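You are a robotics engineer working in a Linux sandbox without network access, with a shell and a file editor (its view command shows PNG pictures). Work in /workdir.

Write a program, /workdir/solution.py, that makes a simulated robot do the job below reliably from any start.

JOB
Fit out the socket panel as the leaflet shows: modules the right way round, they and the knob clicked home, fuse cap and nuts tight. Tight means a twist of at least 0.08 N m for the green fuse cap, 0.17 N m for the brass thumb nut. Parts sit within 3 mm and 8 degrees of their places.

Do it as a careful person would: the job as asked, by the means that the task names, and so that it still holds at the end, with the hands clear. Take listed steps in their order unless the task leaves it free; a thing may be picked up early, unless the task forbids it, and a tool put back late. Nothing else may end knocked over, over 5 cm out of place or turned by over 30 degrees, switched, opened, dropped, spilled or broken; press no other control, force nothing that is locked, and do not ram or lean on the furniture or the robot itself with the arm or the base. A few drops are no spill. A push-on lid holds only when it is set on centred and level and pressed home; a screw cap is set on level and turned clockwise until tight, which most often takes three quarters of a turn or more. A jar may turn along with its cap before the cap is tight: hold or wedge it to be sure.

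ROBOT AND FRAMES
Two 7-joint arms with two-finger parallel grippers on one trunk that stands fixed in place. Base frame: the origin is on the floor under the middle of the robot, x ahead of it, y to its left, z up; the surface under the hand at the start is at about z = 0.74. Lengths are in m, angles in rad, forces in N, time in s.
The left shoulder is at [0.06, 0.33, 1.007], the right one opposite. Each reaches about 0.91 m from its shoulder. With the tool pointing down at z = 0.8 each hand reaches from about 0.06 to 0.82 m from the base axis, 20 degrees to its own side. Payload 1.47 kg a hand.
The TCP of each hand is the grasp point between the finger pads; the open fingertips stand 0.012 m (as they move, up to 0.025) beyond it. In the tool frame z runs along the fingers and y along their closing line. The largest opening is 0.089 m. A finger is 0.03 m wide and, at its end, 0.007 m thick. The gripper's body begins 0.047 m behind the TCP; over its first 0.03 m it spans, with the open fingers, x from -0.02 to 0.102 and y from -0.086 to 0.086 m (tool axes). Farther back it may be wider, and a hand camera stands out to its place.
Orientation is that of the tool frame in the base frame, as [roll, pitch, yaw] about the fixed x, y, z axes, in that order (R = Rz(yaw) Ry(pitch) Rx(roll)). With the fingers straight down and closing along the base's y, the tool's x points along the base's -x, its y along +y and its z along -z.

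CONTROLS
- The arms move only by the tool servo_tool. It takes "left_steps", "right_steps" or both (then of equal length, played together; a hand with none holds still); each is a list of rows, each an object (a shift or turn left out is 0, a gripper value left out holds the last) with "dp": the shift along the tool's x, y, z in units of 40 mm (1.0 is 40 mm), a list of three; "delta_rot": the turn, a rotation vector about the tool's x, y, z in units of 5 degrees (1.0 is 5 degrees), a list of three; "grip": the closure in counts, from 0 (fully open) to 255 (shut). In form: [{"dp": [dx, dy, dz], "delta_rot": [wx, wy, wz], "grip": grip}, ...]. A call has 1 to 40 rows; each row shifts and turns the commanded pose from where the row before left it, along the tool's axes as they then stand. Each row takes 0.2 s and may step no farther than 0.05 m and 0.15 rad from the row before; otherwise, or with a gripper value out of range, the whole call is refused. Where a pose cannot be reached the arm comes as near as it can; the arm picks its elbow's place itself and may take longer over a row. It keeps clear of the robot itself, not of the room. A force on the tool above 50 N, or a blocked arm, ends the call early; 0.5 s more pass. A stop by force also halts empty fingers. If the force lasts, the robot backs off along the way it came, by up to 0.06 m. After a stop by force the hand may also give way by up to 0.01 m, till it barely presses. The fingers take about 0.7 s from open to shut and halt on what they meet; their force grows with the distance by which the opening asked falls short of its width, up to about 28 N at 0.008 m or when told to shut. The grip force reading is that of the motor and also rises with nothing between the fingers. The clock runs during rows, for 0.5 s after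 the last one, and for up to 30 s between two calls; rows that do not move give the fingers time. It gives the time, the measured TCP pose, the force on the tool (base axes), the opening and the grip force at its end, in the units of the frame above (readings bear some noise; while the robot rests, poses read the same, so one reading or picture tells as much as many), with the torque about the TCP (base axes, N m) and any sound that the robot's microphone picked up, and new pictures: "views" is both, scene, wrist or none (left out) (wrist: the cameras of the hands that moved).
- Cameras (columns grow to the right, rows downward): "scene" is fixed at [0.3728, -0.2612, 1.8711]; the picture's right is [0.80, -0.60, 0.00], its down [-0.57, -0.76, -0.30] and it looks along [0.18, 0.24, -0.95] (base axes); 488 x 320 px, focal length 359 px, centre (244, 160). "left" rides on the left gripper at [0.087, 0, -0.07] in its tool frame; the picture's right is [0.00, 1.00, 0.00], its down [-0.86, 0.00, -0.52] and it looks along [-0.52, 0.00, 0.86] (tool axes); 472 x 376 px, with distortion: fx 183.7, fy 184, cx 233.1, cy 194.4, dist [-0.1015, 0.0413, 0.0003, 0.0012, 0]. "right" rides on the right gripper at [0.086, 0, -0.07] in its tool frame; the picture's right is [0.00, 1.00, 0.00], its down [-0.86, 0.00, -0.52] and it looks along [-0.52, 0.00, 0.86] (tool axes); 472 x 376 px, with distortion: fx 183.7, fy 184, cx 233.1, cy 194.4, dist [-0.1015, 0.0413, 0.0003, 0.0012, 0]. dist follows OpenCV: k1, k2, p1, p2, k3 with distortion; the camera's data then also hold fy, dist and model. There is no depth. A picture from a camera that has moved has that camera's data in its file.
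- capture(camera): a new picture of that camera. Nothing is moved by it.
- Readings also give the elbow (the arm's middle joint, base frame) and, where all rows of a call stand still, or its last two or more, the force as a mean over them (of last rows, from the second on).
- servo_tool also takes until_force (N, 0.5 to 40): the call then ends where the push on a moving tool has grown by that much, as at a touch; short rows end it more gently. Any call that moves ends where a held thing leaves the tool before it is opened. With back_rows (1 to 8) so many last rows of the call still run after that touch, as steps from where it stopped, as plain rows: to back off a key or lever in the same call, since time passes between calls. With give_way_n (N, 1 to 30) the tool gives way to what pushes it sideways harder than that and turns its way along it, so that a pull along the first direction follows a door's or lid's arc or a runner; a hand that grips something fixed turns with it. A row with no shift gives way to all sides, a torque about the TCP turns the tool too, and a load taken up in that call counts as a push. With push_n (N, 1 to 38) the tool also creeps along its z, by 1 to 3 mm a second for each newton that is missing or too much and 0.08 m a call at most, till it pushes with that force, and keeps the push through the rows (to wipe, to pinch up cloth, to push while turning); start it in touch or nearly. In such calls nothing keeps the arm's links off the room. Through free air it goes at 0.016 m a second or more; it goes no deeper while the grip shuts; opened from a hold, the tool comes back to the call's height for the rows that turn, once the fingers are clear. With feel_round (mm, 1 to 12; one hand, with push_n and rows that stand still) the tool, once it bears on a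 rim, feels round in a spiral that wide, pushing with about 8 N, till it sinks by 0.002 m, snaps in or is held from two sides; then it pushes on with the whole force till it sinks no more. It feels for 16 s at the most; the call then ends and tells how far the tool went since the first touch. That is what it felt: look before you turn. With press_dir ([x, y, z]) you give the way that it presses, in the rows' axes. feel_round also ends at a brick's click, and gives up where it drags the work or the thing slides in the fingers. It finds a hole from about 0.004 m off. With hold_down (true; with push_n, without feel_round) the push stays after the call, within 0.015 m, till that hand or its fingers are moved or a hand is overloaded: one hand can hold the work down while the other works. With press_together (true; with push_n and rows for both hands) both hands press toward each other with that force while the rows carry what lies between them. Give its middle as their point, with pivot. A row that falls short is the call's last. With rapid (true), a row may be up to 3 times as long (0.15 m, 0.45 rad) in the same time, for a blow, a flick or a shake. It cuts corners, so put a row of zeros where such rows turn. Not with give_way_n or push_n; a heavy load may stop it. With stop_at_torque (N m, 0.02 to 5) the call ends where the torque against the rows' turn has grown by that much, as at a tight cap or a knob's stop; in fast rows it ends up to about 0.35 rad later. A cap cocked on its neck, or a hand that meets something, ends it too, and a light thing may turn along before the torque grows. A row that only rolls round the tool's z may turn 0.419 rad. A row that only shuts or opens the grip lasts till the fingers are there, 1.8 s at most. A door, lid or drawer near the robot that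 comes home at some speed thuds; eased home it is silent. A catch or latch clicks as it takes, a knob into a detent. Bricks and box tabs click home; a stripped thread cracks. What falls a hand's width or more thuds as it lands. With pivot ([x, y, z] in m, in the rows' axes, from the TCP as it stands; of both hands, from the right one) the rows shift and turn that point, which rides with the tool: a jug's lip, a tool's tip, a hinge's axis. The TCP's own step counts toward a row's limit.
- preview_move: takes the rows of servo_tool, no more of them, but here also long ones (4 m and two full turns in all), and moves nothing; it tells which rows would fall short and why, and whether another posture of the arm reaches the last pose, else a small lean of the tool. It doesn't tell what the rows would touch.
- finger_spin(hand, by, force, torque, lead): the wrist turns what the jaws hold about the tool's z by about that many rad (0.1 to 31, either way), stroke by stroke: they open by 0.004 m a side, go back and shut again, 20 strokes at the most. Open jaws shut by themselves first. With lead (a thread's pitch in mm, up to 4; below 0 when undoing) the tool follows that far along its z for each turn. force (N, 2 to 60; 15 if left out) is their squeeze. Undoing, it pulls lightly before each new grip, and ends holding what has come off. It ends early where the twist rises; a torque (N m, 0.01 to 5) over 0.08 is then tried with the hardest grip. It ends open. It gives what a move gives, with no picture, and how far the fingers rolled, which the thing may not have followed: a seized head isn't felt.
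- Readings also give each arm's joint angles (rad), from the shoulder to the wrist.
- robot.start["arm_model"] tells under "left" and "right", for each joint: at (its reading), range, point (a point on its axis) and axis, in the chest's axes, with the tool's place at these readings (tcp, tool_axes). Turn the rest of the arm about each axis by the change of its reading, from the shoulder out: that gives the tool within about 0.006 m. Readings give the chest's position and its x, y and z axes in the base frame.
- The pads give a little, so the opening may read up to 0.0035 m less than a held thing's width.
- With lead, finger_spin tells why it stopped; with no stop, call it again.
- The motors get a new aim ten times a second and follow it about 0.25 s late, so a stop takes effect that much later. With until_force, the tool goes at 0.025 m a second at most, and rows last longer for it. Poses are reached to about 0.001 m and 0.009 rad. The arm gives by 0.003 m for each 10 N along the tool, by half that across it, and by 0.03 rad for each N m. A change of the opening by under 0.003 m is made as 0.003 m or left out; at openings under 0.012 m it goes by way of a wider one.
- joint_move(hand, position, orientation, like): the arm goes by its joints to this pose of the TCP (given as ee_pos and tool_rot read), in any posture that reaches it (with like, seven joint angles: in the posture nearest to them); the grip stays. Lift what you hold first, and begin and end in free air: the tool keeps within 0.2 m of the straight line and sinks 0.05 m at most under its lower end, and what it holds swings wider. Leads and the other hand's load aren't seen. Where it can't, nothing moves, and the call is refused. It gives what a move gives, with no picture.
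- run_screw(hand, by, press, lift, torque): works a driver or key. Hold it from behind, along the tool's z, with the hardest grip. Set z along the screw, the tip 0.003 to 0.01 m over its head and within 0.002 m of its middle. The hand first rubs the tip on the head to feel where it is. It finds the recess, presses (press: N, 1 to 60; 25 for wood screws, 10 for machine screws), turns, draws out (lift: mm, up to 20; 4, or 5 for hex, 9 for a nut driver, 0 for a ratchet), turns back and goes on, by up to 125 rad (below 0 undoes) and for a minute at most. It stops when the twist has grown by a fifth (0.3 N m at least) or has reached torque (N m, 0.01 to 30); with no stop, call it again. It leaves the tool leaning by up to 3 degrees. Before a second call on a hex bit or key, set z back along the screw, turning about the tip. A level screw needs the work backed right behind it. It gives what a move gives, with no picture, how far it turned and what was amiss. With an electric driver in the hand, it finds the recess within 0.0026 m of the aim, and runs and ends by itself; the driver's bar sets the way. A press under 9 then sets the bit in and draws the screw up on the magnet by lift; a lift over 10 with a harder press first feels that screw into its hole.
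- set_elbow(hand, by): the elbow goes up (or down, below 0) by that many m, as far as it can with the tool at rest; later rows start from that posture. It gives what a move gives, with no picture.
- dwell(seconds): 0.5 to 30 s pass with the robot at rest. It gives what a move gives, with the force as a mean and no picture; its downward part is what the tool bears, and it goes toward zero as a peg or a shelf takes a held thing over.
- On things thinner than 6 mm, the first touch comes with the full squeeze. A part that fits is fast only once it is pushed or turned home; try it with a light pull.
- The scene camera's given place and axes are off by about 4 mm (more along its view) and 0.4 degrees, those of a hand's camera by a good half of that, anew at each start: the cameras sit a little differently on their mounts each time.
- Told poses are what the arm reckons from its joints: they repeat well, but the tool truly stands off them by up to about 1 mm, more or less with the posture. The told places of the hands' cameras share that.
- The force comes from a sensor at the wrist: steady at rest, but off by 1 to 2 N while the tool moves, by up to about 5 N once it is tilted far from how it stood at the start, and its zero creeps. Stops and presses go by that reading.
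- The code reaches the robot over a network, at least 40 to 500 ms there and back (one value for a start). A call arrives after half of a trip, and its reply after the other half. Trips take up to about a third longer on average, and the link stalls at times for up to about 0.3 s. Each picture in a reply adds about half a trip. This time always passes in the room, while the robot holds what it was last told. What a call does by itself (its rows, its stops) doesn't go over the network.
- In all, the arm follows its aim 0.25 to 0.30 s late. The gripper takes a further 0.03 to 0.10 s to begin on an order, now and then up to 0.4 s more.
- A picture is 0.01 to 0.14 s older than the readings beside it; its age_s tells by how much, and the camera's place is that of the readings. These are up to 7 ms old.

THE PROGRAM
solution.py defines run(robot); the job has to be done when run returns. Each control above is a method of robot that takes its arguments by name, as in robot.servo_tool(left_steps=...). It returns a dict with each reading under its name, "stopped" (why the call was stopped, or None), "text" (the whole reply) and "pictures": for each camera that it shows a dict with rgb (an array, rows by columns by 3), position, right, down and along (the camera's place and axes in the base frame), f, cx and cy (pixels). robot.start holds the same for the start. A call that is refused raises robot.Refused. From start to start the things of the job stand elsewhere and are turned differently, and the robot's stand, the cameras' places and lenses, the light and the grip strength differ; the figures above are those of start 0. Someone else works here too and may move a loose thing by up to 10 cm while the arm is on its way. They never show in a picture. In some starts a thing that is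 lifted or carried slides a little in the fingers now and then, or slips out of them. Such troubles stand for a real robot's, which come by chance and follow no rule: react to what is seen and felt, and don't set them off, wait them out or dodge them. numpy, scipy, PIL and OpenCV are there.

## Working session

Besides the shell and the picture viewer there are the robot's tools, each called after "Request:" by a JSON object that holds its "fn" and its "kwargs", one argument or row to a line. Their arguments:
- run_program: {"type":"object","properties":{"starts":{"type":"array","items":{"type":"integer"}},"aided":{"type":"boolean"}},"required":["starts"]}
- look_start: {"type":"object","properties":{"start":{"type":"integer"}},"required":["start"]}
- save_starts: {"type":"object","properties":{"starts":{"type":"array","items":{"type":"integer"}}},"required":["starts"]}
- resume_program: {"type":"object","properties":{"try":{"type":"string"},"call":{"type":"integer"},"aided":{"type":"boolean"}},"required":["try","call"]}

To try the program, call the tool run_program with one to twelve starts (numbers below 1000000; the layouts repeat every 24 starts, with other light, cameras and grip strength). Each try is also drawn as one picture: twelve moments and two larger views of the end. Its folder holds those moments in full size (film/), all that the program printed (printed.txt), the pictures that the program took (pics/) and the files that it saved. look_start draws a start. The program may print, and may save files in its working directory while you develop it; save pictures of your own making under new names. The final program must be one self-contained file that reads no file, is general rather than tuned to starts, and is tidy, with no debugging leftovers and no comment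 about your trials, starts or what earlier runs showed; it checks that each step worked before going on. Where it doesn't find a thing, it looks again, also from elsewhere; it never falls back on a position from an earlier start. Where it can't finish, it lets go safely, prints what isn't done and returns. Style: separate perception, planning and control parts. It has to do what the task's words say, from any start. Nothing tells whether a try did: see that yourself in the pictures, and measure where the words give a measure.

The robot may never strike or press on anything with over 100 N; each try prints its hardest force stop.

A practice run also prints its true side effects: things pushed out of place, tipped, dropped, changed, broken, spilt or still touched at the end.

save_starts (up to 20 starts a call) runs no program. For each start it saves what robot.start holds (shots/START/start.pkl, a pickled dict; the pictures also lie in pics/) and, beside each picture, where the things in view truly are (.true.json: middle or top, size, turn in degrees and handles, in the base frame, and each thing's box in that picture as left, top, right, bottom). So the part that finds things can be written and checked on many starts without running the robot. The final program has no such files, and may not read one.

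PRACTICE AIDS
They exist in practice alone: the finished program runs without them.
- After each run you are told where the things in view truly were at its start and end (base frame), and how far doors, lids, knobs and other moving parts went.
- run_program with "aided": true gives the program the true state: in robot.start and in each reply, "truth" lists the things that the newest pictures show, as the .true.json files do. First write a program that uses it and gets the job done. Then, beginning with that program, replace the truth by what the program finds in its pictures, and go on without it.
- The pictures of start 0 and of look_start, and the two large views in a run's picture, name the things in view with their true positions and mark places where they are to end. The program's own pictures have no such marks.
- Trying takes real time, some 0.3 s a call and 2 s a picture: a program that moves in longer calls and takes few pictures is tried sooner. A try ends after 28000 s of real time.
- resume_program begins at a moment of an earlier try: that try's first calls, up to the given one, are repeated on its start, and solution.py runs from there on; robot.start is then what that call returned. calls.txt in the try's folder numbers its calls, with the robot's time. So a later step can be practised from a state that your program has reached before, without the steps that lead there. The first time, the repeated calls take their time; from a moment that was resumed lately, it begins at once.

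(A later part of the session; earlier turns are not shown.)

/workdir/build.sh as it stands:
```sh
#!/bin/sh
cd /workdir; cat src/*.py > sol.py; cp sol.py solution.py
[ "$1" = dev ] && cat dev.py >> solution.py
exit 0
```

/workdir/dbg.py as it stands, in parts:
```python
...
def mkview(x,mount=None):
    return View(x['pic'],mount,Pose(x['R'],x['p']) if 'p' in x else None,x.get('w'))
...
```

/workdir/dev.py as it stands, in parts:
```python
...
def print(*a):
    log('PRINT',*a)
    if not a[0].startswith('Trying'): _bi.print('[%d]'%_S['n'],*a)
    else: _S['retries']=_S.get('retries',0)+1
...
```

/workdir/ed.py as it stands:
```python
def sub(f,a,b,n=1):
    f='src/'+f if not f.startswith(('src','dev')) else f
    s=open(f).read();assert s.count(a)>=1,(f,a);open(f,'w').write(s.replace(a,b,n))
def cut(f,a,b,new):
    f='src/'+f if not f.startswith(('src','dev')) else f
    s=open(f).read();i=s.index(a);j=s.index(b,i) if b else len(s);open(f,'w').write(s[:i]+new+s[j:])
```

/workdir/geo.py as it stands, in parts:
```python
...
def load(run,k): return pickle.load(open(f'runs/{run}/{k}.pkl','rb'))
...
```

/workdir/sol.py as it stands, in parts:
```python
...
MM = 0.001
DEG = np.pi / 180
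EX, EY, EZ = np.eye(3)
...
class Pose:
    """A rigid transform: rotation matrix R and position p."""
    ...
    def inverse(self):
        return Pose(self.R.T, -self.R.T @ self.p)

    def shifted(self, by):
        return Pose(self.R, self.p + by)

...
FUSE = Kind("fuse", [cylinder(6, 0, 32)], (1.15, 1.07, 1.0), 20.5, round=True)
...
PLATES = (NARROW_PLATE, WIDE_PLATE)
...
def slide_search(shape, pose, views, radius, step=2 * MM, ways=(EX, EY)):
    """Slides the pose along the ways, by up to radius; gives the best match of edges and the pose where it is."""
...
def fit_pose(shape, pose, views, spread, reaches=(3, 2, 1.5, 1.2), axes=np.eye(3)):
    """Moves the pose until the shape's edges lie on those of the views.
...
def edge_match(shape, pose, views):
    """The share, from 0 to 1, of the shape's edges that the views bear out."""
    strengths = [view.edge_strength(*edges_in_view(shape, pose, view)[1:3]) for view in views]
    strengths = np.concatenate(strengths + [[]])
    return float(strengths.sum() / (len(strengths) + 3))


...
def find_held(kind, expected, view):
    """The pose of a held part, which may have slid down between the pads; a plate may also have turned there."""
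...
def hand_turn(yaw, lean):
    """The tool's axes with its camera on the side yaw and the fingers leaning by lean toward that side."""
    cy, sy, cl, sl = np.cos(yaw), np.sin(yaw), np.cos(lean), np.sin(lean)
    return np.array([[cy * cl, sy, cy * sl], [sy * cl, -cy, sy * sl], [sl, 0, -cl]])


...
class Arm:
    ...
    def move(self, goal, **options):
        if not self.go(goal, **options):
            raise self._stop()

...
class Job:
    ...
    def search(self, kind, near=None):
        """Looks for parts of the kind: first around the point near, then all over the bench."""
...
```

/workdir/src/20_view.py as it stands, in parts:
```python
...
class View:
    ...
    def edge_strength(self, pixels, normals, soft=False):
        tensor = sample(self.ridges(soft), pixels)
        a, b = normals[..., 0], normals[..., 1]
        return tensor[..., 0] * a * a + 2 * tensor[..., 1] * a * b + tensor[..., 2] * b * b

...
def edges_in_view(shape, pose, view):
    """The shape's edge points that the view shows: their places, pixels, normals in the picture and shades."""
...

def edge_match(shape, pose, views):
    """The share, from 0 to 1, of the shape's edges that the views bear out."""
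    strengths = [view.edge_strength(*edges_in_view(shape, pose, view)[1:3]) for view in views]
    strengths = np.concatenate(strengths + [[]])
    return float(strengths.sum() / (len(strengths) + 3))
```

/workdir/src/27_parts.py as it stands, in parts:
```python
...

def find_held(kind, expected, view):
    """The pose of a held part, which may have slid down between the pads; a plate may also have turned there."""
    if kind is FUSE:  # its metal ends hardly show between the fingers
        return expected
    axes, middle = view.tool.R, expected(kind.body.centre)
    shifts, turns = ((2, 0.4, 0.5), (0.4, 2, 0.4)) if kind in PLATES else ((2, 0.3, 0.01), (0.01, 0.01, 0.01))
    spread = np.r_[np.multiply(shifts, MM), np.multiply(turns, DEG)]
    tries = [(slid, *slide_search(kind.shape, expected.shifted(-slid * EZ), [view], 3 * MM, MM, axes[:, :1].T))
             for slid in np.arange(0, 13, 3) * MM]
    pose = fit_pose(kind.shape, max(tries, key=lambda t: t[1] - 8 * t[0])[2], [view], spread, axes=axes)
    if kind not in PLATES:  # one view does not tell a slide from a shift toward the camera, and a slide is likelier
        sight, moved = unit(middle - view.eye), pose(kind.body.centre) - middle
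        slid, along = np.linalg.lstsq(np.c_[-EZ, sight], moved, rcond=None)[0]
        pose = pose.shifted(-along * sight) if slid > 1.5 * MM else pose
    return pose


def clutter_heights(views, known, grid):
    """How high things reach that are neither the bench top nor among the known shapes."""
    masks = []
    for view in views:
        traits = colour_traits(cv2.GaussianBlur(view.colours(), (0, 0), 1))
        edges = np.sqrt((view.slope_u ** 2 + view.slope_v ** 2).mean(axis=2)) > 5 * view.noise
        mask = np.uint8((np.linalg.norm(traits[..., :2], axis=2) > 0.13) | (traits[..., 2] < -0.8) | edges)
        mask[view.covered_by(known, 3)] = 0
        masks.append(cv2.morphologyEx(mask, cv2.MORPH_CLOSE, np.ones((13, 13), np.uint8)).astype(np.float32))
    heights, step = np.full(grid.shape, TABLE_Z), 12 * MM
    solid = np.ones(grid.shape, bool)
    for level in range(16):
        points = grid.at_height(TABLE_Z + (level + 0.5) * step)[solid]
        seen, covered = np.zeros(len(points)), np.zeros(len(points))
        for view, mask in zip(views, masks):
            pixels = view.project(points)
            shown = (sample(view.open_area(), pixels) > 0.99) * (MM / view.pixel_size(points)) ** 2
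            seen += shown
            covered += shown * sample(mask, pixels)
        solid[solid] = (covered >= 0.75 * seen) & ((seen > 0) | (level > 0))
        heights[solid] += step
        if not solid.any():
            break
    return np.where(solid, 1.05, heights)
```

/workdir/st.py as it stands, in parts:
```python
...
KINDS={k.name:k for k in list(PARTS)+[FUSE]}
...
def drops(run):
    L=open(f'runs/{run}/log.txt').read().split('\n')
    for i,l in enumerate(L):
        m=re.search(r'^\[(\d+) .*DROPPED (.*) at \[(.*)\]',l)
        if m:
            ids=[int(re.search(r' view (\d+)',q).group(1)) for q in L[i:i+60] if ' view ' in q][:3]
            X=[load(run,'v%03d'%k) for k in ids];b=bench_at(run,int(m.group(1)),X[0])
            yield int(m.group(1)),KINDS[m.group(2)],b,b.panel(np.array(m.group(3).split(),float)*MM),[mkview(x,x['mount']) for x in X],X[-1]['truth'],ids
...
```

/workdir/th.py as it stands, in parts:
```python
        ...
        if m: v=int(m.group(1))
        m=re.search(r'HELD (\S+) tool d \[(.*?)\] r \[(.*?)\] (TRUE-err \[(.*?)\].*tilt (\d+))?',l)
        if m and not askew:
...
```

```bash
cd /workdir && cat > thd.py <<'EOF'
from st import *
import sys
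rows=[]
for run in sys.argv[1:]:
    L=open(f'runs/{run}/log.txt').read().split('\n');plan=None
    for l in L:
        if '=====' in l: kind=KINDS[l.split('the ')[1].split(' at')[0]]
        m=re.search(r'PLAN (\w+) \((\S+) (\S+) (\S+) tw(\S+) ln(\S+)\) w(\d+)/(\d+) (askew)?',l)
        if m: plan=dict(p=np.array(m.group(2,3,4),float)*MM,R=hand_turn(float(m.group(5))*DEG,float(m.group(6))*DEG),w=float(m.group(7)),askew=m.group(9),views=[],at=None);continue
        if not plan: continue
        m=re.search(r' view (\d+)',l)
        if m: plan['views'].append(int(m.group(1)))
        m=re.search(r'servo . \d+ .*p \[(.*?)\] F.* w([\d.]+) q',l)
        if m and plan['at'] is None and plan['views'] and float(m.group(2))<plan['w']+2: plan['at']=np.array(m.group(1).split(),float)*MM
        m=re.search(r'HELD (\S+) tool d \[(.*?)\]',l)
        if m:
            P,plan=plan,None
            if P['askew'] or len(P['views'])!=2 or kind is FUSE or P['at'] is None: continue
            a,b=(load(run,'v%03d'%k) for k in P['views'])
            def nearest(x): return min((Pose(R,p) for n,R,p in x['loose'] if n==kind.name),key=lambda q:np.linalg.norm(q.p-P['p']))
            p0,p1=nearest(a),nearest(b);hold0=p0.inverse()*Pose(P['R'],P['p']);goal=p1*hold0
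            hold=hold0*Pose(p=goal.R.T@(P['at']-goal.p)*(1,0,1));v=mkview(b,b['mount']);e=v.tool*hold.inverse()
            r=find_held(kind,e,v);c=r(kind.shape.centre);t=min(b['truth'],key=lambda t:np.linalg.norm(t['centre']-c))
            err=(c-t['centre'])*1000;d=v.tool.R.T@(r(kind.body.centre)-e(kind.body.centre))*1000;old=np.array(m.group(2).split(),float)
            if np.linalg.norm(d-old)>.7 or np.linalg.norm(d)>2: print(run,P['views'][1],kind.name,'old',m.group(1),old,'new %.2f'%edge_match(kind.shape,r,[v]),d.round(1),'T',err.round(1) if np.linalg.norm(err)<20 else '','Texp',((e(kind.shape.centre)-t['centre'])*1000).round(1) if np.linalg.norm(err)<20 else '')
            rows.append(1)
print(len(rows))
EOF
time python thd.py $(cd runs; ls -d 017_* 022_*)
```

```text
017_start10 21 timer old 0.44 [1.5 0.  0. ] new 0.44 [-1.8 -0.1  3. ] T [ 0.2  2.2 -3.2] Texp [ 0.1  0.4 -0.2]
017_start10 45 pilot light old 0.52 [-0.8 -0.1  0. ] new 0.61 [-3.1 -0.2  3. ] T [-2.7  1.4 -3.3] Texp [-0.1 -0.3 -0.3]
017_start11 52 white switch old 0.37 [ 0.2 -0.1 -0. ] new 0.55 [-3.5  0.2  3. ] T [-1.   3.7 -3. ] Texp [ 0.9  0.8 -0. ]
017_start11 61 pilot light old 0.50 [-1.1 -0.1  0. ] new 0.58 [-3.4  0.1  3. ] T [-2.8  1.8 -3.3] Texp [ 0.2  0.1 -0.3]
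017_start11 66 pilot light old 0.55 [-1.3 -0.1 -0. ] new 0.55 [-1.9 -0.1  0.6] T [-0.2  0.8 -0.9] Texp [-0.2  0.8  1.1]
017_start11 71 red switch old 0.37 [ 2.  -0.3  0. ] new 0.39 [0.  0.2 4.1] T [0.3 1.  0. ] Texp [0.4 1.2 4.1]
017_start12 13 socket old 0.37 [2.2 0.1 0. ] new 0.51 [-0.  -0.2  2. ] T [-0.9  0.1  0.1] Texp [-0.9 -0.1  2.1]
017_start12 21 charger old 0.38 [-1.3 -0.  -0. ] new 0.38 [-3.2  0.1  3. ] T [-0.4  3.4 -3.2] Texp [-0.3  0.2 -0.2]
017_start12 56 timer knob old 0.36 [-0.5  0.   0. ] new 0.45 [-2.3  0.   3. ] T [-2.1 -1.2 -3.1] Texp [-0.5  0.4 -0.1]
017_start12 83 thumb nut old 0.42 [2.1 0.  0. ] new 0.46 [ 0.  -0.   2.1] T  Texp 
017_start12 93 thumb nut old 0.40 [ 1.2 -0.2  0. ] new 0.49 [-2.9 -0.2  3. ] T  Texp 
017_start12 95 thumb nut old 0.42 [ 0.5 -0.1 -0. ] new 0.49 [-3.5 -0.   3. ] T  Texp 
017_start13 19 charger old 0.40 [0.1 0.  0. ] new 0.44 [-2.8 -0.2  3. ] T [ 0.4  2.4 -3.1] Texp [ 0.2 -0.4 -0.1]
017_start13 44 pilot light old 0.58 [ 0.4 -0.   0. ] new 0.61 [-2.4 -0.1  3. ] T [-2.7  1.9 -3. ] Texp [-0.7  0.6  0. ]
017_start13 74 thumb nut old 0.43 [ 2.3 -0.1  0. ] new 0.48 [0.  0.1 2.4] T  Texp 
017_start14 21 charger old 0.56 [ 0.9 -0.5  0. ] new 0.54 [-2.2 -0.1  3. ] T [-0.1 -2.5 -2.7] Texp [ 0.  -0.3  0.3]
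017_start14 30 white switch old 0.51 [0.5 0.  0. ] new 0.55 [-2.5  0.1  3. ] T [-2.4  2.1 -3.5] Texp [-0.7  1.2 -0.2]
017_start14 32 white switch old 0.51 [-1.3  0.2  0. ] new 0.52 [-1.9  0.2  0.6] T [ 0.4 -0.9 -1. ] Texp [ 0.2 -0.9  1. ]
017_start14 48 red switch old 0.47 [-1.1 -0.1  0. ] new 0.49 [-1.7 -0.1  0.5] T [-0.1 -0.3 -0. ] Texp [-0.2 -0.3  1.7]
017_start14 52 timer knob old 0.35 [-0.3 -0.3  0. ] new 0.45 [-2.3 -0.4  3. ] T [-1.6 -0.9 -2. ] Texp [0.3 0.5 1. ]
017_start14 84 thumb nut old 0.72 [ 0.5 -0.4 -0. ] new 0.06 [-5.5 -0.3  4.6] T  Texp 
017_start4 26 white switch old 0.45 [-1.1  0.  -0. ] new 0.48 [0.2 0.  0. ] T [ 0.2  0.3 -0.1] Texp [ 0.2  0.1 -0.1]
017_start4 51 timer knob old 0.40 [-1.5 -0.1  0. ] new 0.50 [-3.3 -0.2  3. ] T [-1.6 -0.5 -2.2] Texp [1.3 1.  0.8]
017_start5 19 charger old 0.49 [ 0.4 -0.   0. ] new 0.48 [-0.6 -0.  -0. ] T [ 0.1 -0.5  0.2] Texp [0.1 0.1 0.2]
017_start5 21 timer old 0.44 [ 1.7  0.2 -0. ] new 0.52 [0.  0.2 4.5] T [-0.2 -0.9 -1.1] Texp [-0.3 -0.9  3.4]
017_start5 28 white switch old 0.52 [1.9 0.  0. ] new 0.52 [0.  0.1 2.2] T [-2.2  0.1 -2.2] Texp [-2.2  0.3 -0. ]
017_start5 38 pilot light old 0.55 [ 0.1 -0.2  0. ] new 0.62 [-2.2 -0.2  2.6] T [-0.  -1.2 -3.5] Texp [-0.2 -1.1 -0.1]
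017_start5 50 fuse cap old 0.58 [-0.9 -0.1 -0. ] new 0.43 [-9.9 -0.2  8.3] T [ -0.2  -2.1 -14.7] Texp [-0.3 -2.1 -1.8]
017_start6 24 timer old 0.41 [2.1 0.  0. ] new 0.54 [ 0.  -0.1  5.3] T [ 0.6  0.1 -0.3] Texp [0.6 0.  5. ]
017_start6 52 timer knob old 0.45 [-0.7 -0.1  0. ] new 0.57 [-3.8 -0.   3. ] T [-0.3 -1.1 -3.8] Texp [ 2.   1.2 -0.2]
017_start6 72 thumb nut old 0.48 [ 0.6 -0.1 -0. ] new 0.52 [-3.4 -0.2  3. ] T  Texp 
017_start6 80 thumb nut old 0.37 [ 0.5 -0.   0. ] new 0.39 [0. 0. 3.] T  Texp 
017_start7 46 red switch old 0.49 [-0.4  0.   0. ] new 0.54 [-2.9  0.1  3. ] T [-1.1  1.7 -2.9] Texp [ 0.4 -0.7  0.1]
017_start7 48 red switch old 0.48 [-1.2 -0.   0. ] new 0.49 [-1.8 -0.   0.6] T [-0.2 -0.  -1.1] Texp [-0.2 -0.   0.8]
017_start7 52 timer knob old 0.38 [-2.3 -0.2  0. ] new 0.36 [-2.3 -0.1  0. ] T [-0.7 -0.8 -0.2] Texp [ 1.   0.7 -0.2]
017_start7 68 thumb nut old 0.65 [ 0.4 -0.2 -0. ] new 0.57 [-2.2 -0.1  2.6] T  Texp 
017_start7 90 thumb nut old 0.65 [-0.3 -0.2 -0. ] new 0.59 [-2.1 -0.3  1.8] T  Texp 
017_start8 51 white switch old 0.49 [-1.3  0.1  0. ] new 0.50 [-1.9  0.1  0.6] T [ 0.6 -0.7 -0.4] Texp [ 0.8 -0.7  1.7]
017_start8 62 timer knob old 0.39 [-2.2 -0.1  0. ] new 0.47 [-3.3 -0.   3. ] T [-1.5 -0.9 -3. ] Texp [0.9 1.5 0. ]
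017_start8 80 thumb nut old 0.46 [ 0.5  0.1 -0. ] new 0.46 [-3.2  0.1  3. ] T  Texp 
017_start8 90 thumb nut old 0.38 [-2.1 -0.1 -0. ] new 0.42 [-2.7  0.   3. ] T  Texp 
017_start9 21 timer old 0.49 [0.4 0.3 0. ] new 0.52 [-2.9 -0.1  3. ] T [ 0.2 -2.9 -3.1] Texp [ 0.3 -0.  -0.1]
022_start16 18 socket old 0.46 [0.1 0.  0. ] new 0.47 [-0.7 -0.   0.9] T [ 0.4  2.1 -1.4] Texp [ 0.6  1.5 -0.4]
022_start16 62 socket old 0.47 [-1.1 -0.2  0. ] new 0.47 [-1.6 -0.3  0.5] T [0.5 0.8 0.6] Texp [0.8 0.9 2.4]
022_start16 65 socket old 0.36 [0.1 0.  0. ] new 0.41 [-0.6  0.2  0.9] T [ 0.4  1.7 -0.6] Texp [0.4 1.  0.2]
022_start16 89 charger old 0.27 [-7.4 -0.   0. ] new 0.41 [ 0.  -0.1  8.2] T [ 0.6  0.6 -0.6] Texp [0.6 0.4 7.6]
022_start16 116 timer old 0.33 [-0.   0.1  3.1] new 0.49 [-0.  -0.1  5.9] T [ 0.1  0.8 -0.9] Texp [0.1 0.8 5. ]
022_start16 175 white switch old 0.41 [ 0.1 -0.   0. ] new 0.46 [-2.2 -0.1  2.8] T [-1.2  0.1 -3.5] Texp [-0.1 -0.  -0.1]
022_start16 191 pilot light old 0.56 [0.1 0.  0. ] new 0.60 [-2.   0.2  2.4] T [ 0.5  1.  -3.2] Texp [ 0.6  0.9 -0.1]
022_start16 217 timer knob old 0.39 [-2.3  0.   0. ] new 0.39 [-2.3  0.1  0. ] T [-0.6  0.4 -0.2] Texp [ 1.4 -0.7 -0.2]
022_start16 298 fuse cap old 0.50 [-3.1  0.2 -0. ] new 0.45 [-4.8  0.2  1.6] T [ 0.2  3.3 -4. ] Texp [-0.   3.2  1.1]
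022_start16 407 thumb nut old 0.38 [0.6 0.  0. ] new 0.44 [-2.5 -0.2  3. ] T  Texp 
320
real	0m7.784s
user	0m7.571s
sys	0m0.256s
```

```bash
cd /workdir && cat > e.py <<'EOF'
from ed import *
cut('27_parts.py','def find_held(','def clutter_heights','''def find_held(kind, expected, view):
    """The pose of a held part, which may have slid down between the pads; a plate may also have turned there.

    One view does not tell a slide from a shift toward the camera's side, and of the two a slide is likelier.
    """
    if kind is FUSE:  # its metal ends hardly show between the fingers
        return expected
    axes = view.tool.R
    shifts, turns = ((2, 0.4, 0.5), (0.4, 2, 0.4)) if kind in PLATES else ((1, 0.3, 0.01), (0.01, 0.01, 0.01))
    moves = [x * MM * axes[:, 0] for x in range(-3, 2)] + [-slid * MM * EZ for slid in range(2, 13)]
    tries = [slide_search(kind.shape, expected.shifted(move), [view], 0.5 * MM, 0.5 * MM, axes.T[:2]) for move in moves]
    start = max(tries, key=lambda t: t[0] - 8 * np.linalg.norm(t[1].p - expected.p))[1]
    return fit_pose(kind.shape, start, [view], np.r_[np.multiply(shifts, MM), np.multiply(turns, DEG)], axes=axes)


''')
EOF
python e.py && ./build.sh && time python thd.py $(cd runs; ls -d 017_* 022_*)
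```

```text
017_start10 13 socket old 0.50 [-1.2  0.1  0. ] new 0.51 [-0.4  0.2  0. ] T [ 0.3 -0.4 -0.4] Texp [ 0.7 -0.2 -0.4]
017_start10 21 timer old 0.44 [1.5 0.  0. ] new 0.47 [-0.6 -0.1  2. ] T [ 0.2  1.  -2.2] Texp [ 0.1  0.4 -0.2]
017_start11 71 red switch old 0.37 [ 2.  -0.3  0. ] new 0.47 [-1.   0.2  5. ] T [-0.6  1.6 -0.9] Texp [0.4 1.2 4.1]
017_start11 73 red switch old 0.50 [-0.9  0.   0. ] new 0.52 [-1.6  0.   0.6] T [ 0.3  0.9 -0.8] Texp [0.4 0.7 0.9]
017_start12 13 socket old 0.37 [2.2 0.1 0. ] new 0.53 [-0.6 -0.1  3. ] T [-1.5  0.  -0.9] Texp [-0.9 -0.1  2.1]
017_start12 83 thumb nut old 0.42 [2.1 0.  0. ] new 0.46 [ 0.2 -0.   2. ] T  Texp 
017_start13 19 charger old 0.40 [0.1 0.  0. ] new 0.41 [-0.7  0.   0. ] T [ 0.2  0.2 -0.1] Texp [ 0.2 -0.4 -0.1]
017_start13 74 thumb nut old 0.43 [ 2.3 -0.1  0. ] new 0.48 [0.4 0.1 2. ] T  Texp 
017_start14 32 white switch old 0.51 [-1.3  0.2  0. ] new 0.55 [-1.9 -0.7  0.6] T [-0.5 -1.1 -0.9] Texp [ 0.2 -0.9  1. ]
017_start14 48 red switch old 0.47 [-1.1 -0.1  0. ] new 0.52 [-1.9  0.6  0.6] T [-0.8 -0.2 -0.3] Texp [-0.2 -0.3  1.7]
017_start14 84 thumb nut old 0.72 [ 0.5 -0.4 -0. ] new 0.10 [-1.5  0.  -0. ] T  Texp 
017_start4 51 timer knob old 0.40 [-1.5 -0.1  0. ] new 0.40 [-0.7 -0.   0. ] T [0.7 0.7 0.8] Texp [1.3 1.  0.8]
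017_start5 19 charger old 0.49 [ 0.4 -0.   0. ] new 0.49 [-0.4  0.  -0. ] T [ 0.1 -0.3  0.2] Texp [0.1 0.1 0.2]
017_start5 21 timer old 0.44 [ 1.7  0.2 -0. ] new 0.54 [0.5 0.  4. ] T [-0.3 -0.4 -0.6] Texp [-0.3 -0.9  3.4]
017_start5 28 white switch old 0.52 [1.9 0.  0. ] new 0.52 [ 0.1 -0.   2. ] T [-2.1  0.3 -2. ] Texp [-2.2  0.3 -0. ]
017_start5 38 pilot light old 0.55 [ 0.1 -0.2  0. ] new 0.64 [-2.7 -0.1  3.1] T [-0.1 -1.1 -4.1] Texp [-0.2 -1.1 -0.1]
017_start6 24 timer old 0.41 [2.1 0.  0. ] new 0.54 [ 0.3 -0.2  5. ] T [ 0.5  0.4 -0. ] Texp [0.6 0.  5. ]
017_start6 58 fuse cap old 0.39 [-0.9  0.2  0. ] new 0.43 [0.  0.6 0. ] T [ 1.3 -0.3  0.5] Texp [1.4 0.3 0.4]
017_start6 80 thumb nut old 0.37 [ 0.5 -0.   0. ] new 0.43 [-0.1 -0.   4. ] T  Texp 
017_start7 48 red switch old 0.48 [-1.2 -0.   0. ] new 0.51 [-1.9 -0.6  0.6] T [-0.7 -0.2 -1.3] Texp [-0.2 -0.   0.8]
017_start8 21 timer old 0.41 [-0.1 -0.1  0. ] new 0.41 [-1.  -0.1 -0. ] T [-0.1  0.4  0.2] Texp [0.7 1.1 0.2]
017_start8 34 white switch old 0.47 [-0.6 -0.1  0. ] new 0.49 [-1.2 -0.1  0.6] T [ 0.7 -1.2 -1.3] Texp [ 0.7 -0.9 -0. ]
017_start8 46 white switch old 0.45 [-0.5  0.2  0. ] new 0.47 [-1.2  0.1  0.6] T [-0.4  0.7 -0.6] Texp [-0.3  0.5  0.7]
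017_start8 51 white switch old 0.49 [-1.3  0.1  0. ] new 0.51 [-2.3  0.1  0.9] T [ 0.6 -0.9 -0.8] Texp [ 0.8 -0.7  1.7]
017_start8 62 timer knob old 0.39 [-2.2 -0.1  0. ] new 0.38 [-2.2 -0.1 -0. ] T [-0.7 -0.  -0. ] Texp [0.9 1.5 0. ]
017_start8 90 thumb nut old 0.38 [-2.1 -0.1 -0. ] new 0.38 [-2.1 -0.  -0. ] T  Texp 
022_start16 89 charger old 0.27 [-7.4 -0.   0. ] new 0.49 [ 0.2 -0.6  8. ] T [ 0.8  1.1 -0.4] Texp [0.6 0.4 7.6]
022_start16 116 timer old 0.33 [-0.   0.1  3.1] new 0.52 [-0.5 -0.   6. ] T [ 0.   1.3 -1. ] Texp [0.1 0.8 5. ]
022_start16 131 white switch old 0.46 [ 0.9 -0.2  0. ] new 0.52 [-0.3 -0.5  2. ] T [-0.6  0.5 -2.3] Texp [-0.3 -0.  -0.2]
022_start16 134 white switch old 0.47 [-0.8  0.1  0. ] new 0.53 [-0.8  0.9  0. ] T [-0.7  0.7 -0.7] Texp [-0.1  0.   0.1]
022_start16 170 white switch old 0.39 [ 1.4 -0.1  0. ] new 0.47 [ 0.1  0.7 -0. ] T [1.1 1.5 0.5] Texp [0.5 1.3 0.5]
022_start16 172 white switch old 0.50 [ 0.9 -0.3  0. ] new 0.50 [ 0.2 -0.5 -0. ] T [ 0.   0.3 -0.3] Texp [ 0.5  0.1 -0.2]
022_start16 175 white switch old 0.41 [ 0.1 -0.   0. ] new 0.47 [-1.3 -0.1  1.9] T [-0.7  0.  -2.3] Texp [-0.1 -0.  -0.1]
022_start16 191 pilot light old 0.56 [0.1 0.  0. ] new 0.58 [-1.2  0.5  1.5] T [ 0.1  1.  -2. ] Texp [ 0.6  0.9 -0.1]
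022_start16 209 red switch old 0.56 [-0.8  0.   0. ] new 0.57 [-1.4  0.1  0.6] T [-0.4 -0.5 -0.8] Texp [-0.2 -0.5  0.8]
022_start16 217 timer knob old 0.39 [-2.3  0.   0. ] new 0.39 [-2.3  0.1  0. ] T [-0.6  0.4 -0.2] Texp [ 1.4 -0.7 -0.2]
022_start16 298 fuse cap old 0.50 [-3.1  0.2 -0. ] new 0.52 [-3.1  0.7  0. ] T [ 0.8  2.5 -1.9] Texp [-0.   3.2  1.1]
320
real	0m10.114s
user	0m10.211s
sys	0m0.088s
```

```bash
cd /workdir && cat > e.py <<'EOF'
from ed import *
cut('27_parts.py','    shifts, turns = ((2, 0.4, 0.5)','def clutter_heights','''    shifts, turns = ((2, 0.4, 0.5), (0.4, 2, 0.4)) if kind in PLATES else ((1.5, 0.3, 0.01), (0.01, 0.01, 0.01))
    spread = np.r_[np.multiply(shifts, MM), np.multiply(turns, DEG)]
    moves = [x * MM * axes[:, 0] for x in range(-3, 2)] + [-slid * MM * EZ for slid in range(2, 13)]
    merits = [edge_match(kind.shape, expected.shifted(move), [view], soft=True) - 5 * np.linalg.norm(move)
              - 0.035 * (move[2] < -1.9 * MM) for move in moves]
    return fit_pose(kind.shape, expected.shifted(moves[np.argmax(merits)]), [view], spread, axes=axes)


''')
sub('20_view.py','''def edge_match(shape, pose, views):''','''def edge_match(shape, pose, views, soft=False):''')
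sub('20_view.py','''view.edge_strength(*edges_in_view(shape, pose, view)[1:3]) for''','''view.edge_strength(*edges_in_view(shape, pose, view)[1:3], soft) for''')
EOF
python e.py && ./build.sh && time python thd.py $(cd runs; ls -d 017_* 022_*)
```

```text
017_start10 21 timer old 0.44 [1.5 0.  0. ] new 0.43 [-0.1 -0.  -0. ] T [ 0.1  0.5 -0.2] Texp [ 0.1  0.4 -0.2]
017_start11 71 red switch old 0.37 [ 2.  -0.3  0. ] new 0.40 [-0.6  0.   4. ] T [-0.1  1.4  0.1] Texp [0.4 1.2 4.1]
017_start12 13 socket old 0.37 [2.2 0.1 0. ] new 0.51 [ 0.1 -0.2  2. ] T [-0.8  0.1  0.1] Texp [-0.9 -0.1  2.1]
017_start12 83 thumb nut old 0.42 [2.1 0.  0. ] new 0.46 [ 0.2 -0.   2. ] T  Texp 
017_start13 74 thumb nut old 0.43 [ 2.3 -0.1  0. ] new 0.48 [0.4 0.1 2. ] T  Texp 
017_start14 84 thumb nut old 0.72 [ 0.5 -0.4 -0. ] new 0.07 [-1.5  0.1  0. ] T  Texp 
017_start4 26 white switch old 0.45 [-1.1  0.  -0. ] new 0.48 [0.2 0.  0. ] T [ 0.2  0.3 -0.1] Texp [ 0.2  0.1 -0.1]
017_start5 21 timer old 0.44 [ 1.7  0.2 -0. ] new 0.52 [ 0.2 -0.   4. ] T [-0.4 -0.7 -0.6] Texp [-0.3 -0.9  3.4]
017_start5 38 pilot light old 0.55 [ 0.1 -0.2  0. ] new 0.64 [-2.7 -0.1  3.1] T [-0.1 -1.1 -4.1] Texp [-0.2 -1.1 -0.1]
017_start6 24 timer old 0.41 [2.1 0.  0. ] new 0.54 [ 0.3 -0.2  5. ] T [ 0.5  0.4 -0. ] Texp [0.6 0.  5. ]
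017_start6 80 thumb nut old 0.37 [ 0.5 -0.   0. ] new 0.43 [-0.  0.  4.] T  Texp 
017_start7 52 timer knob old 0.38 [-2.3 -0.2  0. ] new 0.36 [-2.3 -0.1  0. ] T [-0.7 -0.8 -0.2] Texp [ 1.   0.7 -0.2]
017_start8 62 timer knob old 0.39 [-2.2 -0.1  0. ] new 0.38 [-2.2 -0.1  0. ] T [-0.7 -0.1 -0. ] Texp [0.9 1.5 0. ]
017_start8 90 thumb nut old 0.38 [-2.1 -0.1 -0. ] new 0.38 [-2.1 -0.1 -0. ] T  Texp 
022_start16 89 charger old 0.27 [-7.4 -0.   0. ] new 0.44 [ 0.1 -0.3  8. ] T [ 0.7  0.7 -0.4] Texp [0.6 0.4 7.6]
022_start16 116 timer old 0.33 [-0.   0.1  3.1] new 0.49 [-0.1 -0.1  6. ] T [ 0.1  0.8 -1. ] Texp [0.1 0.8 5. ]
022_start16 170 white switch old 0.39 [ 1.4 -0.1  0. ] new 0.40 [ 0.1 -0.1  0. ] T [0.4 1.3 0.5] Texp [0.5 1.3 0.5]
022_start16 217 timer knob old 0.39 [-2.3  0.   0. ] new 0.39 [-2.3  0.1  0. ] T [-0.6  0.4 -0.2] Texp [ 1.4 -0.7 -0.2]
022_start16 298 fuse cap old 0.50 [-3.1  0.2 -0. ] new 0.49 [-3.2  0.3 -0. ] T [ 0.5  2.3 -2. ] Texp [-0.   3.2  1.1]
320
real	0m9.445s
user	0m9.494s
sys	0m0.152s
```

```bash
cd /workdir && for r in $(cd runs; ls -d 01[5-9]_* 02*_*); do awk -v r=$r '/=====/{seat=$5" "$6} /PLAN/{n=0} {n++} /left the tool|slipped out/{print r, seat, n, substr($0,1,90)}' runs/$r/log.txt; done 2>/dev/null | grep -v "Trying again: the .* arm" | cut -c1-150
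```

```text
015_start2 pilot light 17 [316 554s]     joint l 0  p [469.3 206.  831.7] F [-0.5 -1.9  1.6] w0.0 q [ 30   9   0 133
015_start2 narrow plate 16 [557 1081s]     joint r 0  p [700.4 -80.3 832.6] F [0.6 0.2 0. ] w0.0 q [ 20  53   2  60  
015_start2 wide plate 11 [604 1152s]     servo r 2  p [403.7  -0.7 793.1] F [0.9 0.3 0.2] w17.3 q [ 42  17   2 127 
017_start11 pilot light 16 [427 821s]     servo r 3  p [348.3 -21.9 796.5] F [ 0.4 -0.4 -1.4] w0.0 q [  16   25    1 
017_start11 wide plate 11 [624 1261s]     servo l 2  p [697.3  23.5 807.5] F [ 0.  -0.6  0.5] w19.2 q [ 23  57   1  
017_start11 thumb nut 11 [684 1548s]     servo r 2  p [ 778.6 -228.2  802.7] F [-0.3 -0.4 -1.2] w0.0 q [ 8 55  0 63
017_start12 charger at 13 [92 186s]     joint r 0  p [ 611.9 -182.4  861.7] F [-1.6  2.7  0.1] w0.0 q [ 13  26   2 1
017_start12 wide plate 14 [442 968s]     joint l 0  p [635.9  23.2 863.7] F [ 0.5 -1.6  3.8] w1.2 q [ 25  38   2  82
017_start12 thumb nut 16 [628 1804s]     joint r 0  p [ 653.5 -136.4  849.8] F [-1.8  8.2  2. ] w0.0 q [ 17  29   1
017_start12 thumb nut 16 [643 1833s]     joint r 0  p [ 697.4 -190.1  822. ] F [-0.4 -1.1 -0.5] w0.0 q [12 45  1 76
017_start13 red switch 16 [369 812s]     joint l 0  p [446.8  64.9 849.6] F [3.8 1.6 1.2] w0.0 q [ 36   9  -1 127  -
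017_start6 red switch 16 [297 570s]     joint l 0  p [429.4  51.4 846.3] F [2.  1.6 0. ] w0.0 q [ 36   8   1 128   
017_start6 thumb nut 13 [526 1539s]     joint r 0  p [591.1 -91.2 842.6] F [-2.9  6.9  0.7] w0.0 q [23 29  1 99  0
017_start6 thumb nut 12 [606 1924s]     servo l 2  p [373.6   0.4 798.7] F [ 0.4 -0.9 -1.4] w0.0 q [ 44  13   3 13
017_start8 white switch 13 [141 292s]     joint l 0  p [398.    0.7 826.4] F [-0.2 -0.3 -0.5] w0.0 q [ 47   8  -1 138
017_start8 white switch 18 [161 334s]     joint r 0  p [326.7 -61.2 837.6] F [0.4 0.3 0.1] w0.0 q [ 27  -3   6 146  4
017_start8 thumb nut 13 [648 1891s]     servo l 2  p [403.2   0.  823.6] F [ 0.  -1.3 -1.3] w0.0 q [ 42  13   2 12
021_start5 the timer 16 [374 645s]     joint l 0  p [500.7  47.5 842.7] F [2.8 5.6 0.2] w0.0 q [ 31  19   2 114  -
021_start5 the timer 17 [374 645s] FLIPPED FIT FAILED the left arm was stopped (left hand): the held thing left th
022_start16 white switch 15 [930 1917s]     joint r 0  p [ 489.9 -317.2  836. ] F [-0.4  1.7  0. ] w0.0 q [-13   2   8
022_start16 fuse at 11 [1319 2691s]     servo r 2  p [ 708.7 -119.6  792.9] F [-0.7  0.   0.6] w20.0 q [ 11  47  
022_start16 thumb nut 16 [1970 4176s]     joint r 0  p [ 521.9 -111.   849.2] F [ 5.  -5.9 -0.1] w0.0 q [ 26  16   
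```

```bash
cd /workdir && grep -n "=====" runs/022_start16/log.txt | cut -c1-100; awk '/===== the narrow/,/===== the thumb/' runs/022_start16/log.txt | grep -v "servo\|joint\|TRIM" | cut -c1-220 | head -70
```

```text
46:[30 60s] ===== the socket at 28 mm in the wide row real 60
136:[86 181s] ===== the socket at -28 mm in the wide row real 148
296:[183 392s] ===== the socket at -86 mm in the wide row real 301
507:[320 670s] ===== the charger at -142 mm in the wide row real 514
738:[470 978s] ===== the timer at 86 mm in the wide row real 761
892:[565 1185s] ===== the white switch at -142 mm in the narrow row real 918
1029:[654 1360s] ===== the white switch at -86 mm in the narrow row real 1057
1174:[746 1553s] ===== the white switch at -28 mm in the narrow row real 1212
1357:[860 1788s] ===== the white switch at 28 mm in the narrow row real 1395
1506:[955 1961s] ===== the pilot light at 86 mm in the narrow row real 1530
1591:[1012 2070s] ===== the red switch at 142 mm in the narrow row real 1617
1737:[1104 2248s] ===== the timer knob at 86 mm in the wide row real 1750
1799:[1144 2316s] ===== the fuse at 142 mm in the wide row real 1810
2249:[1395 2872s] ===== the fuse cap at 142 mm in the wide row real 2236
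2354:[1463 3026s] ===== the narrow plate at 0 mm in the narrow row real 2365
2954:[1826 3813s] ===== the wide plate at 0 mm in the wide row real 2904
2981:[1841 3848s] ===== the thumb nut at -190 mm in the narrow row real 2930
3086:[1908 4039s] ===== the thumb nut at -190 mm in the wide row real 3090
3266:[2022 4336s] ===== the thumb nut at 190 mm in the narrow row real 3339
3296:[2039 4388s] ===== the thumb nut at 190 mm in the wide row real 3383
[1463 3026s] ===== the narrow plate at 0 mm in the narrow row real 2365
[1463 3026s] PLAN right (694.9 -42.6 776.6 tw88 ln-0) w46/60  -> (529.3 -79.1 794.6 tw90 ln-0) SEATS 0.08
[1467 3034s]   view 301 right
[1467 3034s] AGAIN True 0.80/0.77 d[ 4.5 -9.9  0. ] r[0.0, -0.0, -0.91] TRUE-err [ 0.4  0.5 -0. ] yaw -92.0 tilt 0 foot 0.752
[1467 3034s] PRINT Trying again: the narrow plate has been moved.
[1471 3042s]   view 302 right
[1473 3046s]   view 303 right
[1475 3049s]   view 304 right
[1475 3049s] FOUND fuse [(array([ 650.8, -131.1,  743. ]), '0.42', False, 'TRUE-err [1.8 1.9 0. ] yaw -68.0 tilt 90 foot 0.739')] UNKNOWN []
[1475 3049s] PLAN right (699.4 -52.5 776.6 tw268 ln0) w46/60  -> (529.3 -79.1 794.6 tw-90 ln0) SEATS 0.14
[1478 3061s]   view 305 right
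[1478 3061s] AGAIN True 0.77/0.51 d[0.3 0.6 0. ] r[0.0, -0.0, 0.04] TRUE-err [0.7 1.2 0. ] yaw -92.0 tilt 0 foot 0.752
[1487 3076s] DROPPED narrow plate at [5.  4.8 0. ]
[1487 3076s] PRINT Trying again: dropped on purpose.
[1491 3082s]   view 306 right
[1495 3090s]   view 307 left
[1498 3098s]   view 308 right
[1498 3098s] FOUND narrow plate [] UNKNOWN [([0.566, -0.082, 0.789], -89.0, 44)]
[1498 3098s] MISSED narrow plate {'name': 'narrow cover plate', 'centre': [0.566, -0.082, 0.789], 'size': [0.41, 0.046, 0.008], 'yaw': -89.0, 'tilt': 44, 'foot_top_z': [0.77, 0.808]}
[1500 3105s]   view 309 right
[1502 3109s]   view 310 right
[1505 3117s]   view 311 left
[1505 3117s] PLAN right (566.0 -80.9 813.2 tw91 ln15) w49/63 askew -> (402.8 1.1 768.2 tw90 ln15) relay 0.07
[1512 3132s] PRINT Trying again: the fingers did not close on the narrow plate as planned.
[1516 3138s]   view 312 right
[1519 3144s]   view 313 left
[1522 3151s]   view 314 right
[1522 3151s] FOUND narrow plate [] UNKNOWN [([0.567, -0.08, 0.793], -89.0, 90)]
[1522 3151s] MISSED narrow plate {'name': 'narrow cover plate', 'centre': [0.567, -0.08, 0.793], 'size': [0.41, 0.046, 0.008], 'yaw': -89.0, 'tilt': 90, 'foot_top_z': [0.77, 0.816]}
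[1524 3158s]   view 315 right
[1526 3162s]   view 316 right
[1529 3169s]   view 317 left
[1529 3169s] PLAN left (567.0 -80.0 814.1 tw-89 ln0) w49/63 askew -> (402.8 -0.0 765.1 tw-90 ln0) relay 0.05
[1535 3180s] PRINT Trying again: the fingers did not close on the narrow plate as planned.
[1539 3187s]   view 318 right
[1541 3191s]   view 319 right
[1543 3194s]   view 320 right
[1543 3194s] FOUND narrow plate [] UNKNOWN [([0.567, -0.08, 0.793], -89.0, 90)]
[1543 3194s] MISSED narrow plate {'name': 'narrow cover plate', 'centre': [0.567, -0.08, 0.793], 'size': [0.41, 0.046, 0.008], 'yaw': -89.0, 'tilt': 90, 'foot_top_z': [0.77, 0.816]}
[1545 3202s]   view 321 right
[1547 3206s]   view 322 right
[1551 3215s]   view 323 left
[1551 3215s] PLAN left (567.0 -78.8 818.4 tw-89 ln30) w49/63 askew -> (690.9 -41.2 781.4 tw-90 ln30) relay 0.05
[1557 3226s] PRINT Trying again: the fingers did not close on the narrow plate as planned.
[1561 3234s]   view 324 right
[1563 3238s]   view 325 right
[1565 3243s]   view 326 right
[1565 3243s] FOUND narrow plate [] UNKNOWN [([0.567, -0.08, 0.793], -89.0, 90)]
[1565 3243s] MISSED narrow plate {'name': 'narrow cover plate', 'centre': [0.567, -0.08, 0.793], 'size': [0.41, 0.046, 0.008], 'yaw': -89.0, 'tilt': 90, 'foot_top_z': [0.77, 0.816]}
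[1567 3250s]   view 327 right
[1569 3254s]   view 328 right
[1573 3262s]   view 329 left
[1573 3262s] PLAN right (567.0 -80.0 814.1 tw91 ln0) w49/63 askew -> (402.8 0.0 765.1 tw90 ln0) relay 0.64
[1580 3277s] PRINT Trying again: the fingers did not close on the narrow plate as planned.
[1584 3283s]   view 330 right
[1587 3289s]   view 331 left
[1590 3297s]   view 332 right
[1590 3297s] FOUND narrow plate [] UNKNOWN [([0.566, -0.08, 0.793], -89.0, 90)]
[1590 3297s] MISSED narrow plate {'name': 'narrow cover plate', 'centre': [0.566, -0.08, 0.793], 'size': [0.41, 0.046, 0.008], 'yaw': -89.0, 'tilt': 90, 'foot_top_z': [0.77, 0.816]}
[1592 3304s]   view 333 right
[1594 3309s]   view 334 right
[1597 3316s]   view 335 left
[1597 3316s] PLAN left (566.0 -80.0 814.1 tw-89 ln0) w49/63 askew -> (402.8 -0.0 765.1 tw-90 ln0) relay 0.65
[1603 3326s] PRINT Trying again: the fingers did not close on the narrow plate as planned.
[1607 3334s]   view 336 right
[1609 3339s]   view 337 right
[1611 3342s]   view 338 right
[1611 3342s] FOUND narrow plate [] UNKNOWN [([0.566, -0.08, 0.793], -89.0, 90)]
[1611 3342s] MISSED narrow plate {'name': 'narrow cover plate', 'centre': [0.566, -0.08, 0.793], 'size': [0.41, 0.046, 0.008], 'yaw': -89.0, 'tilt': 90, 'foot_top_z': [0.77, 0.816]}
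[1613 3349s]   view 339 right
```

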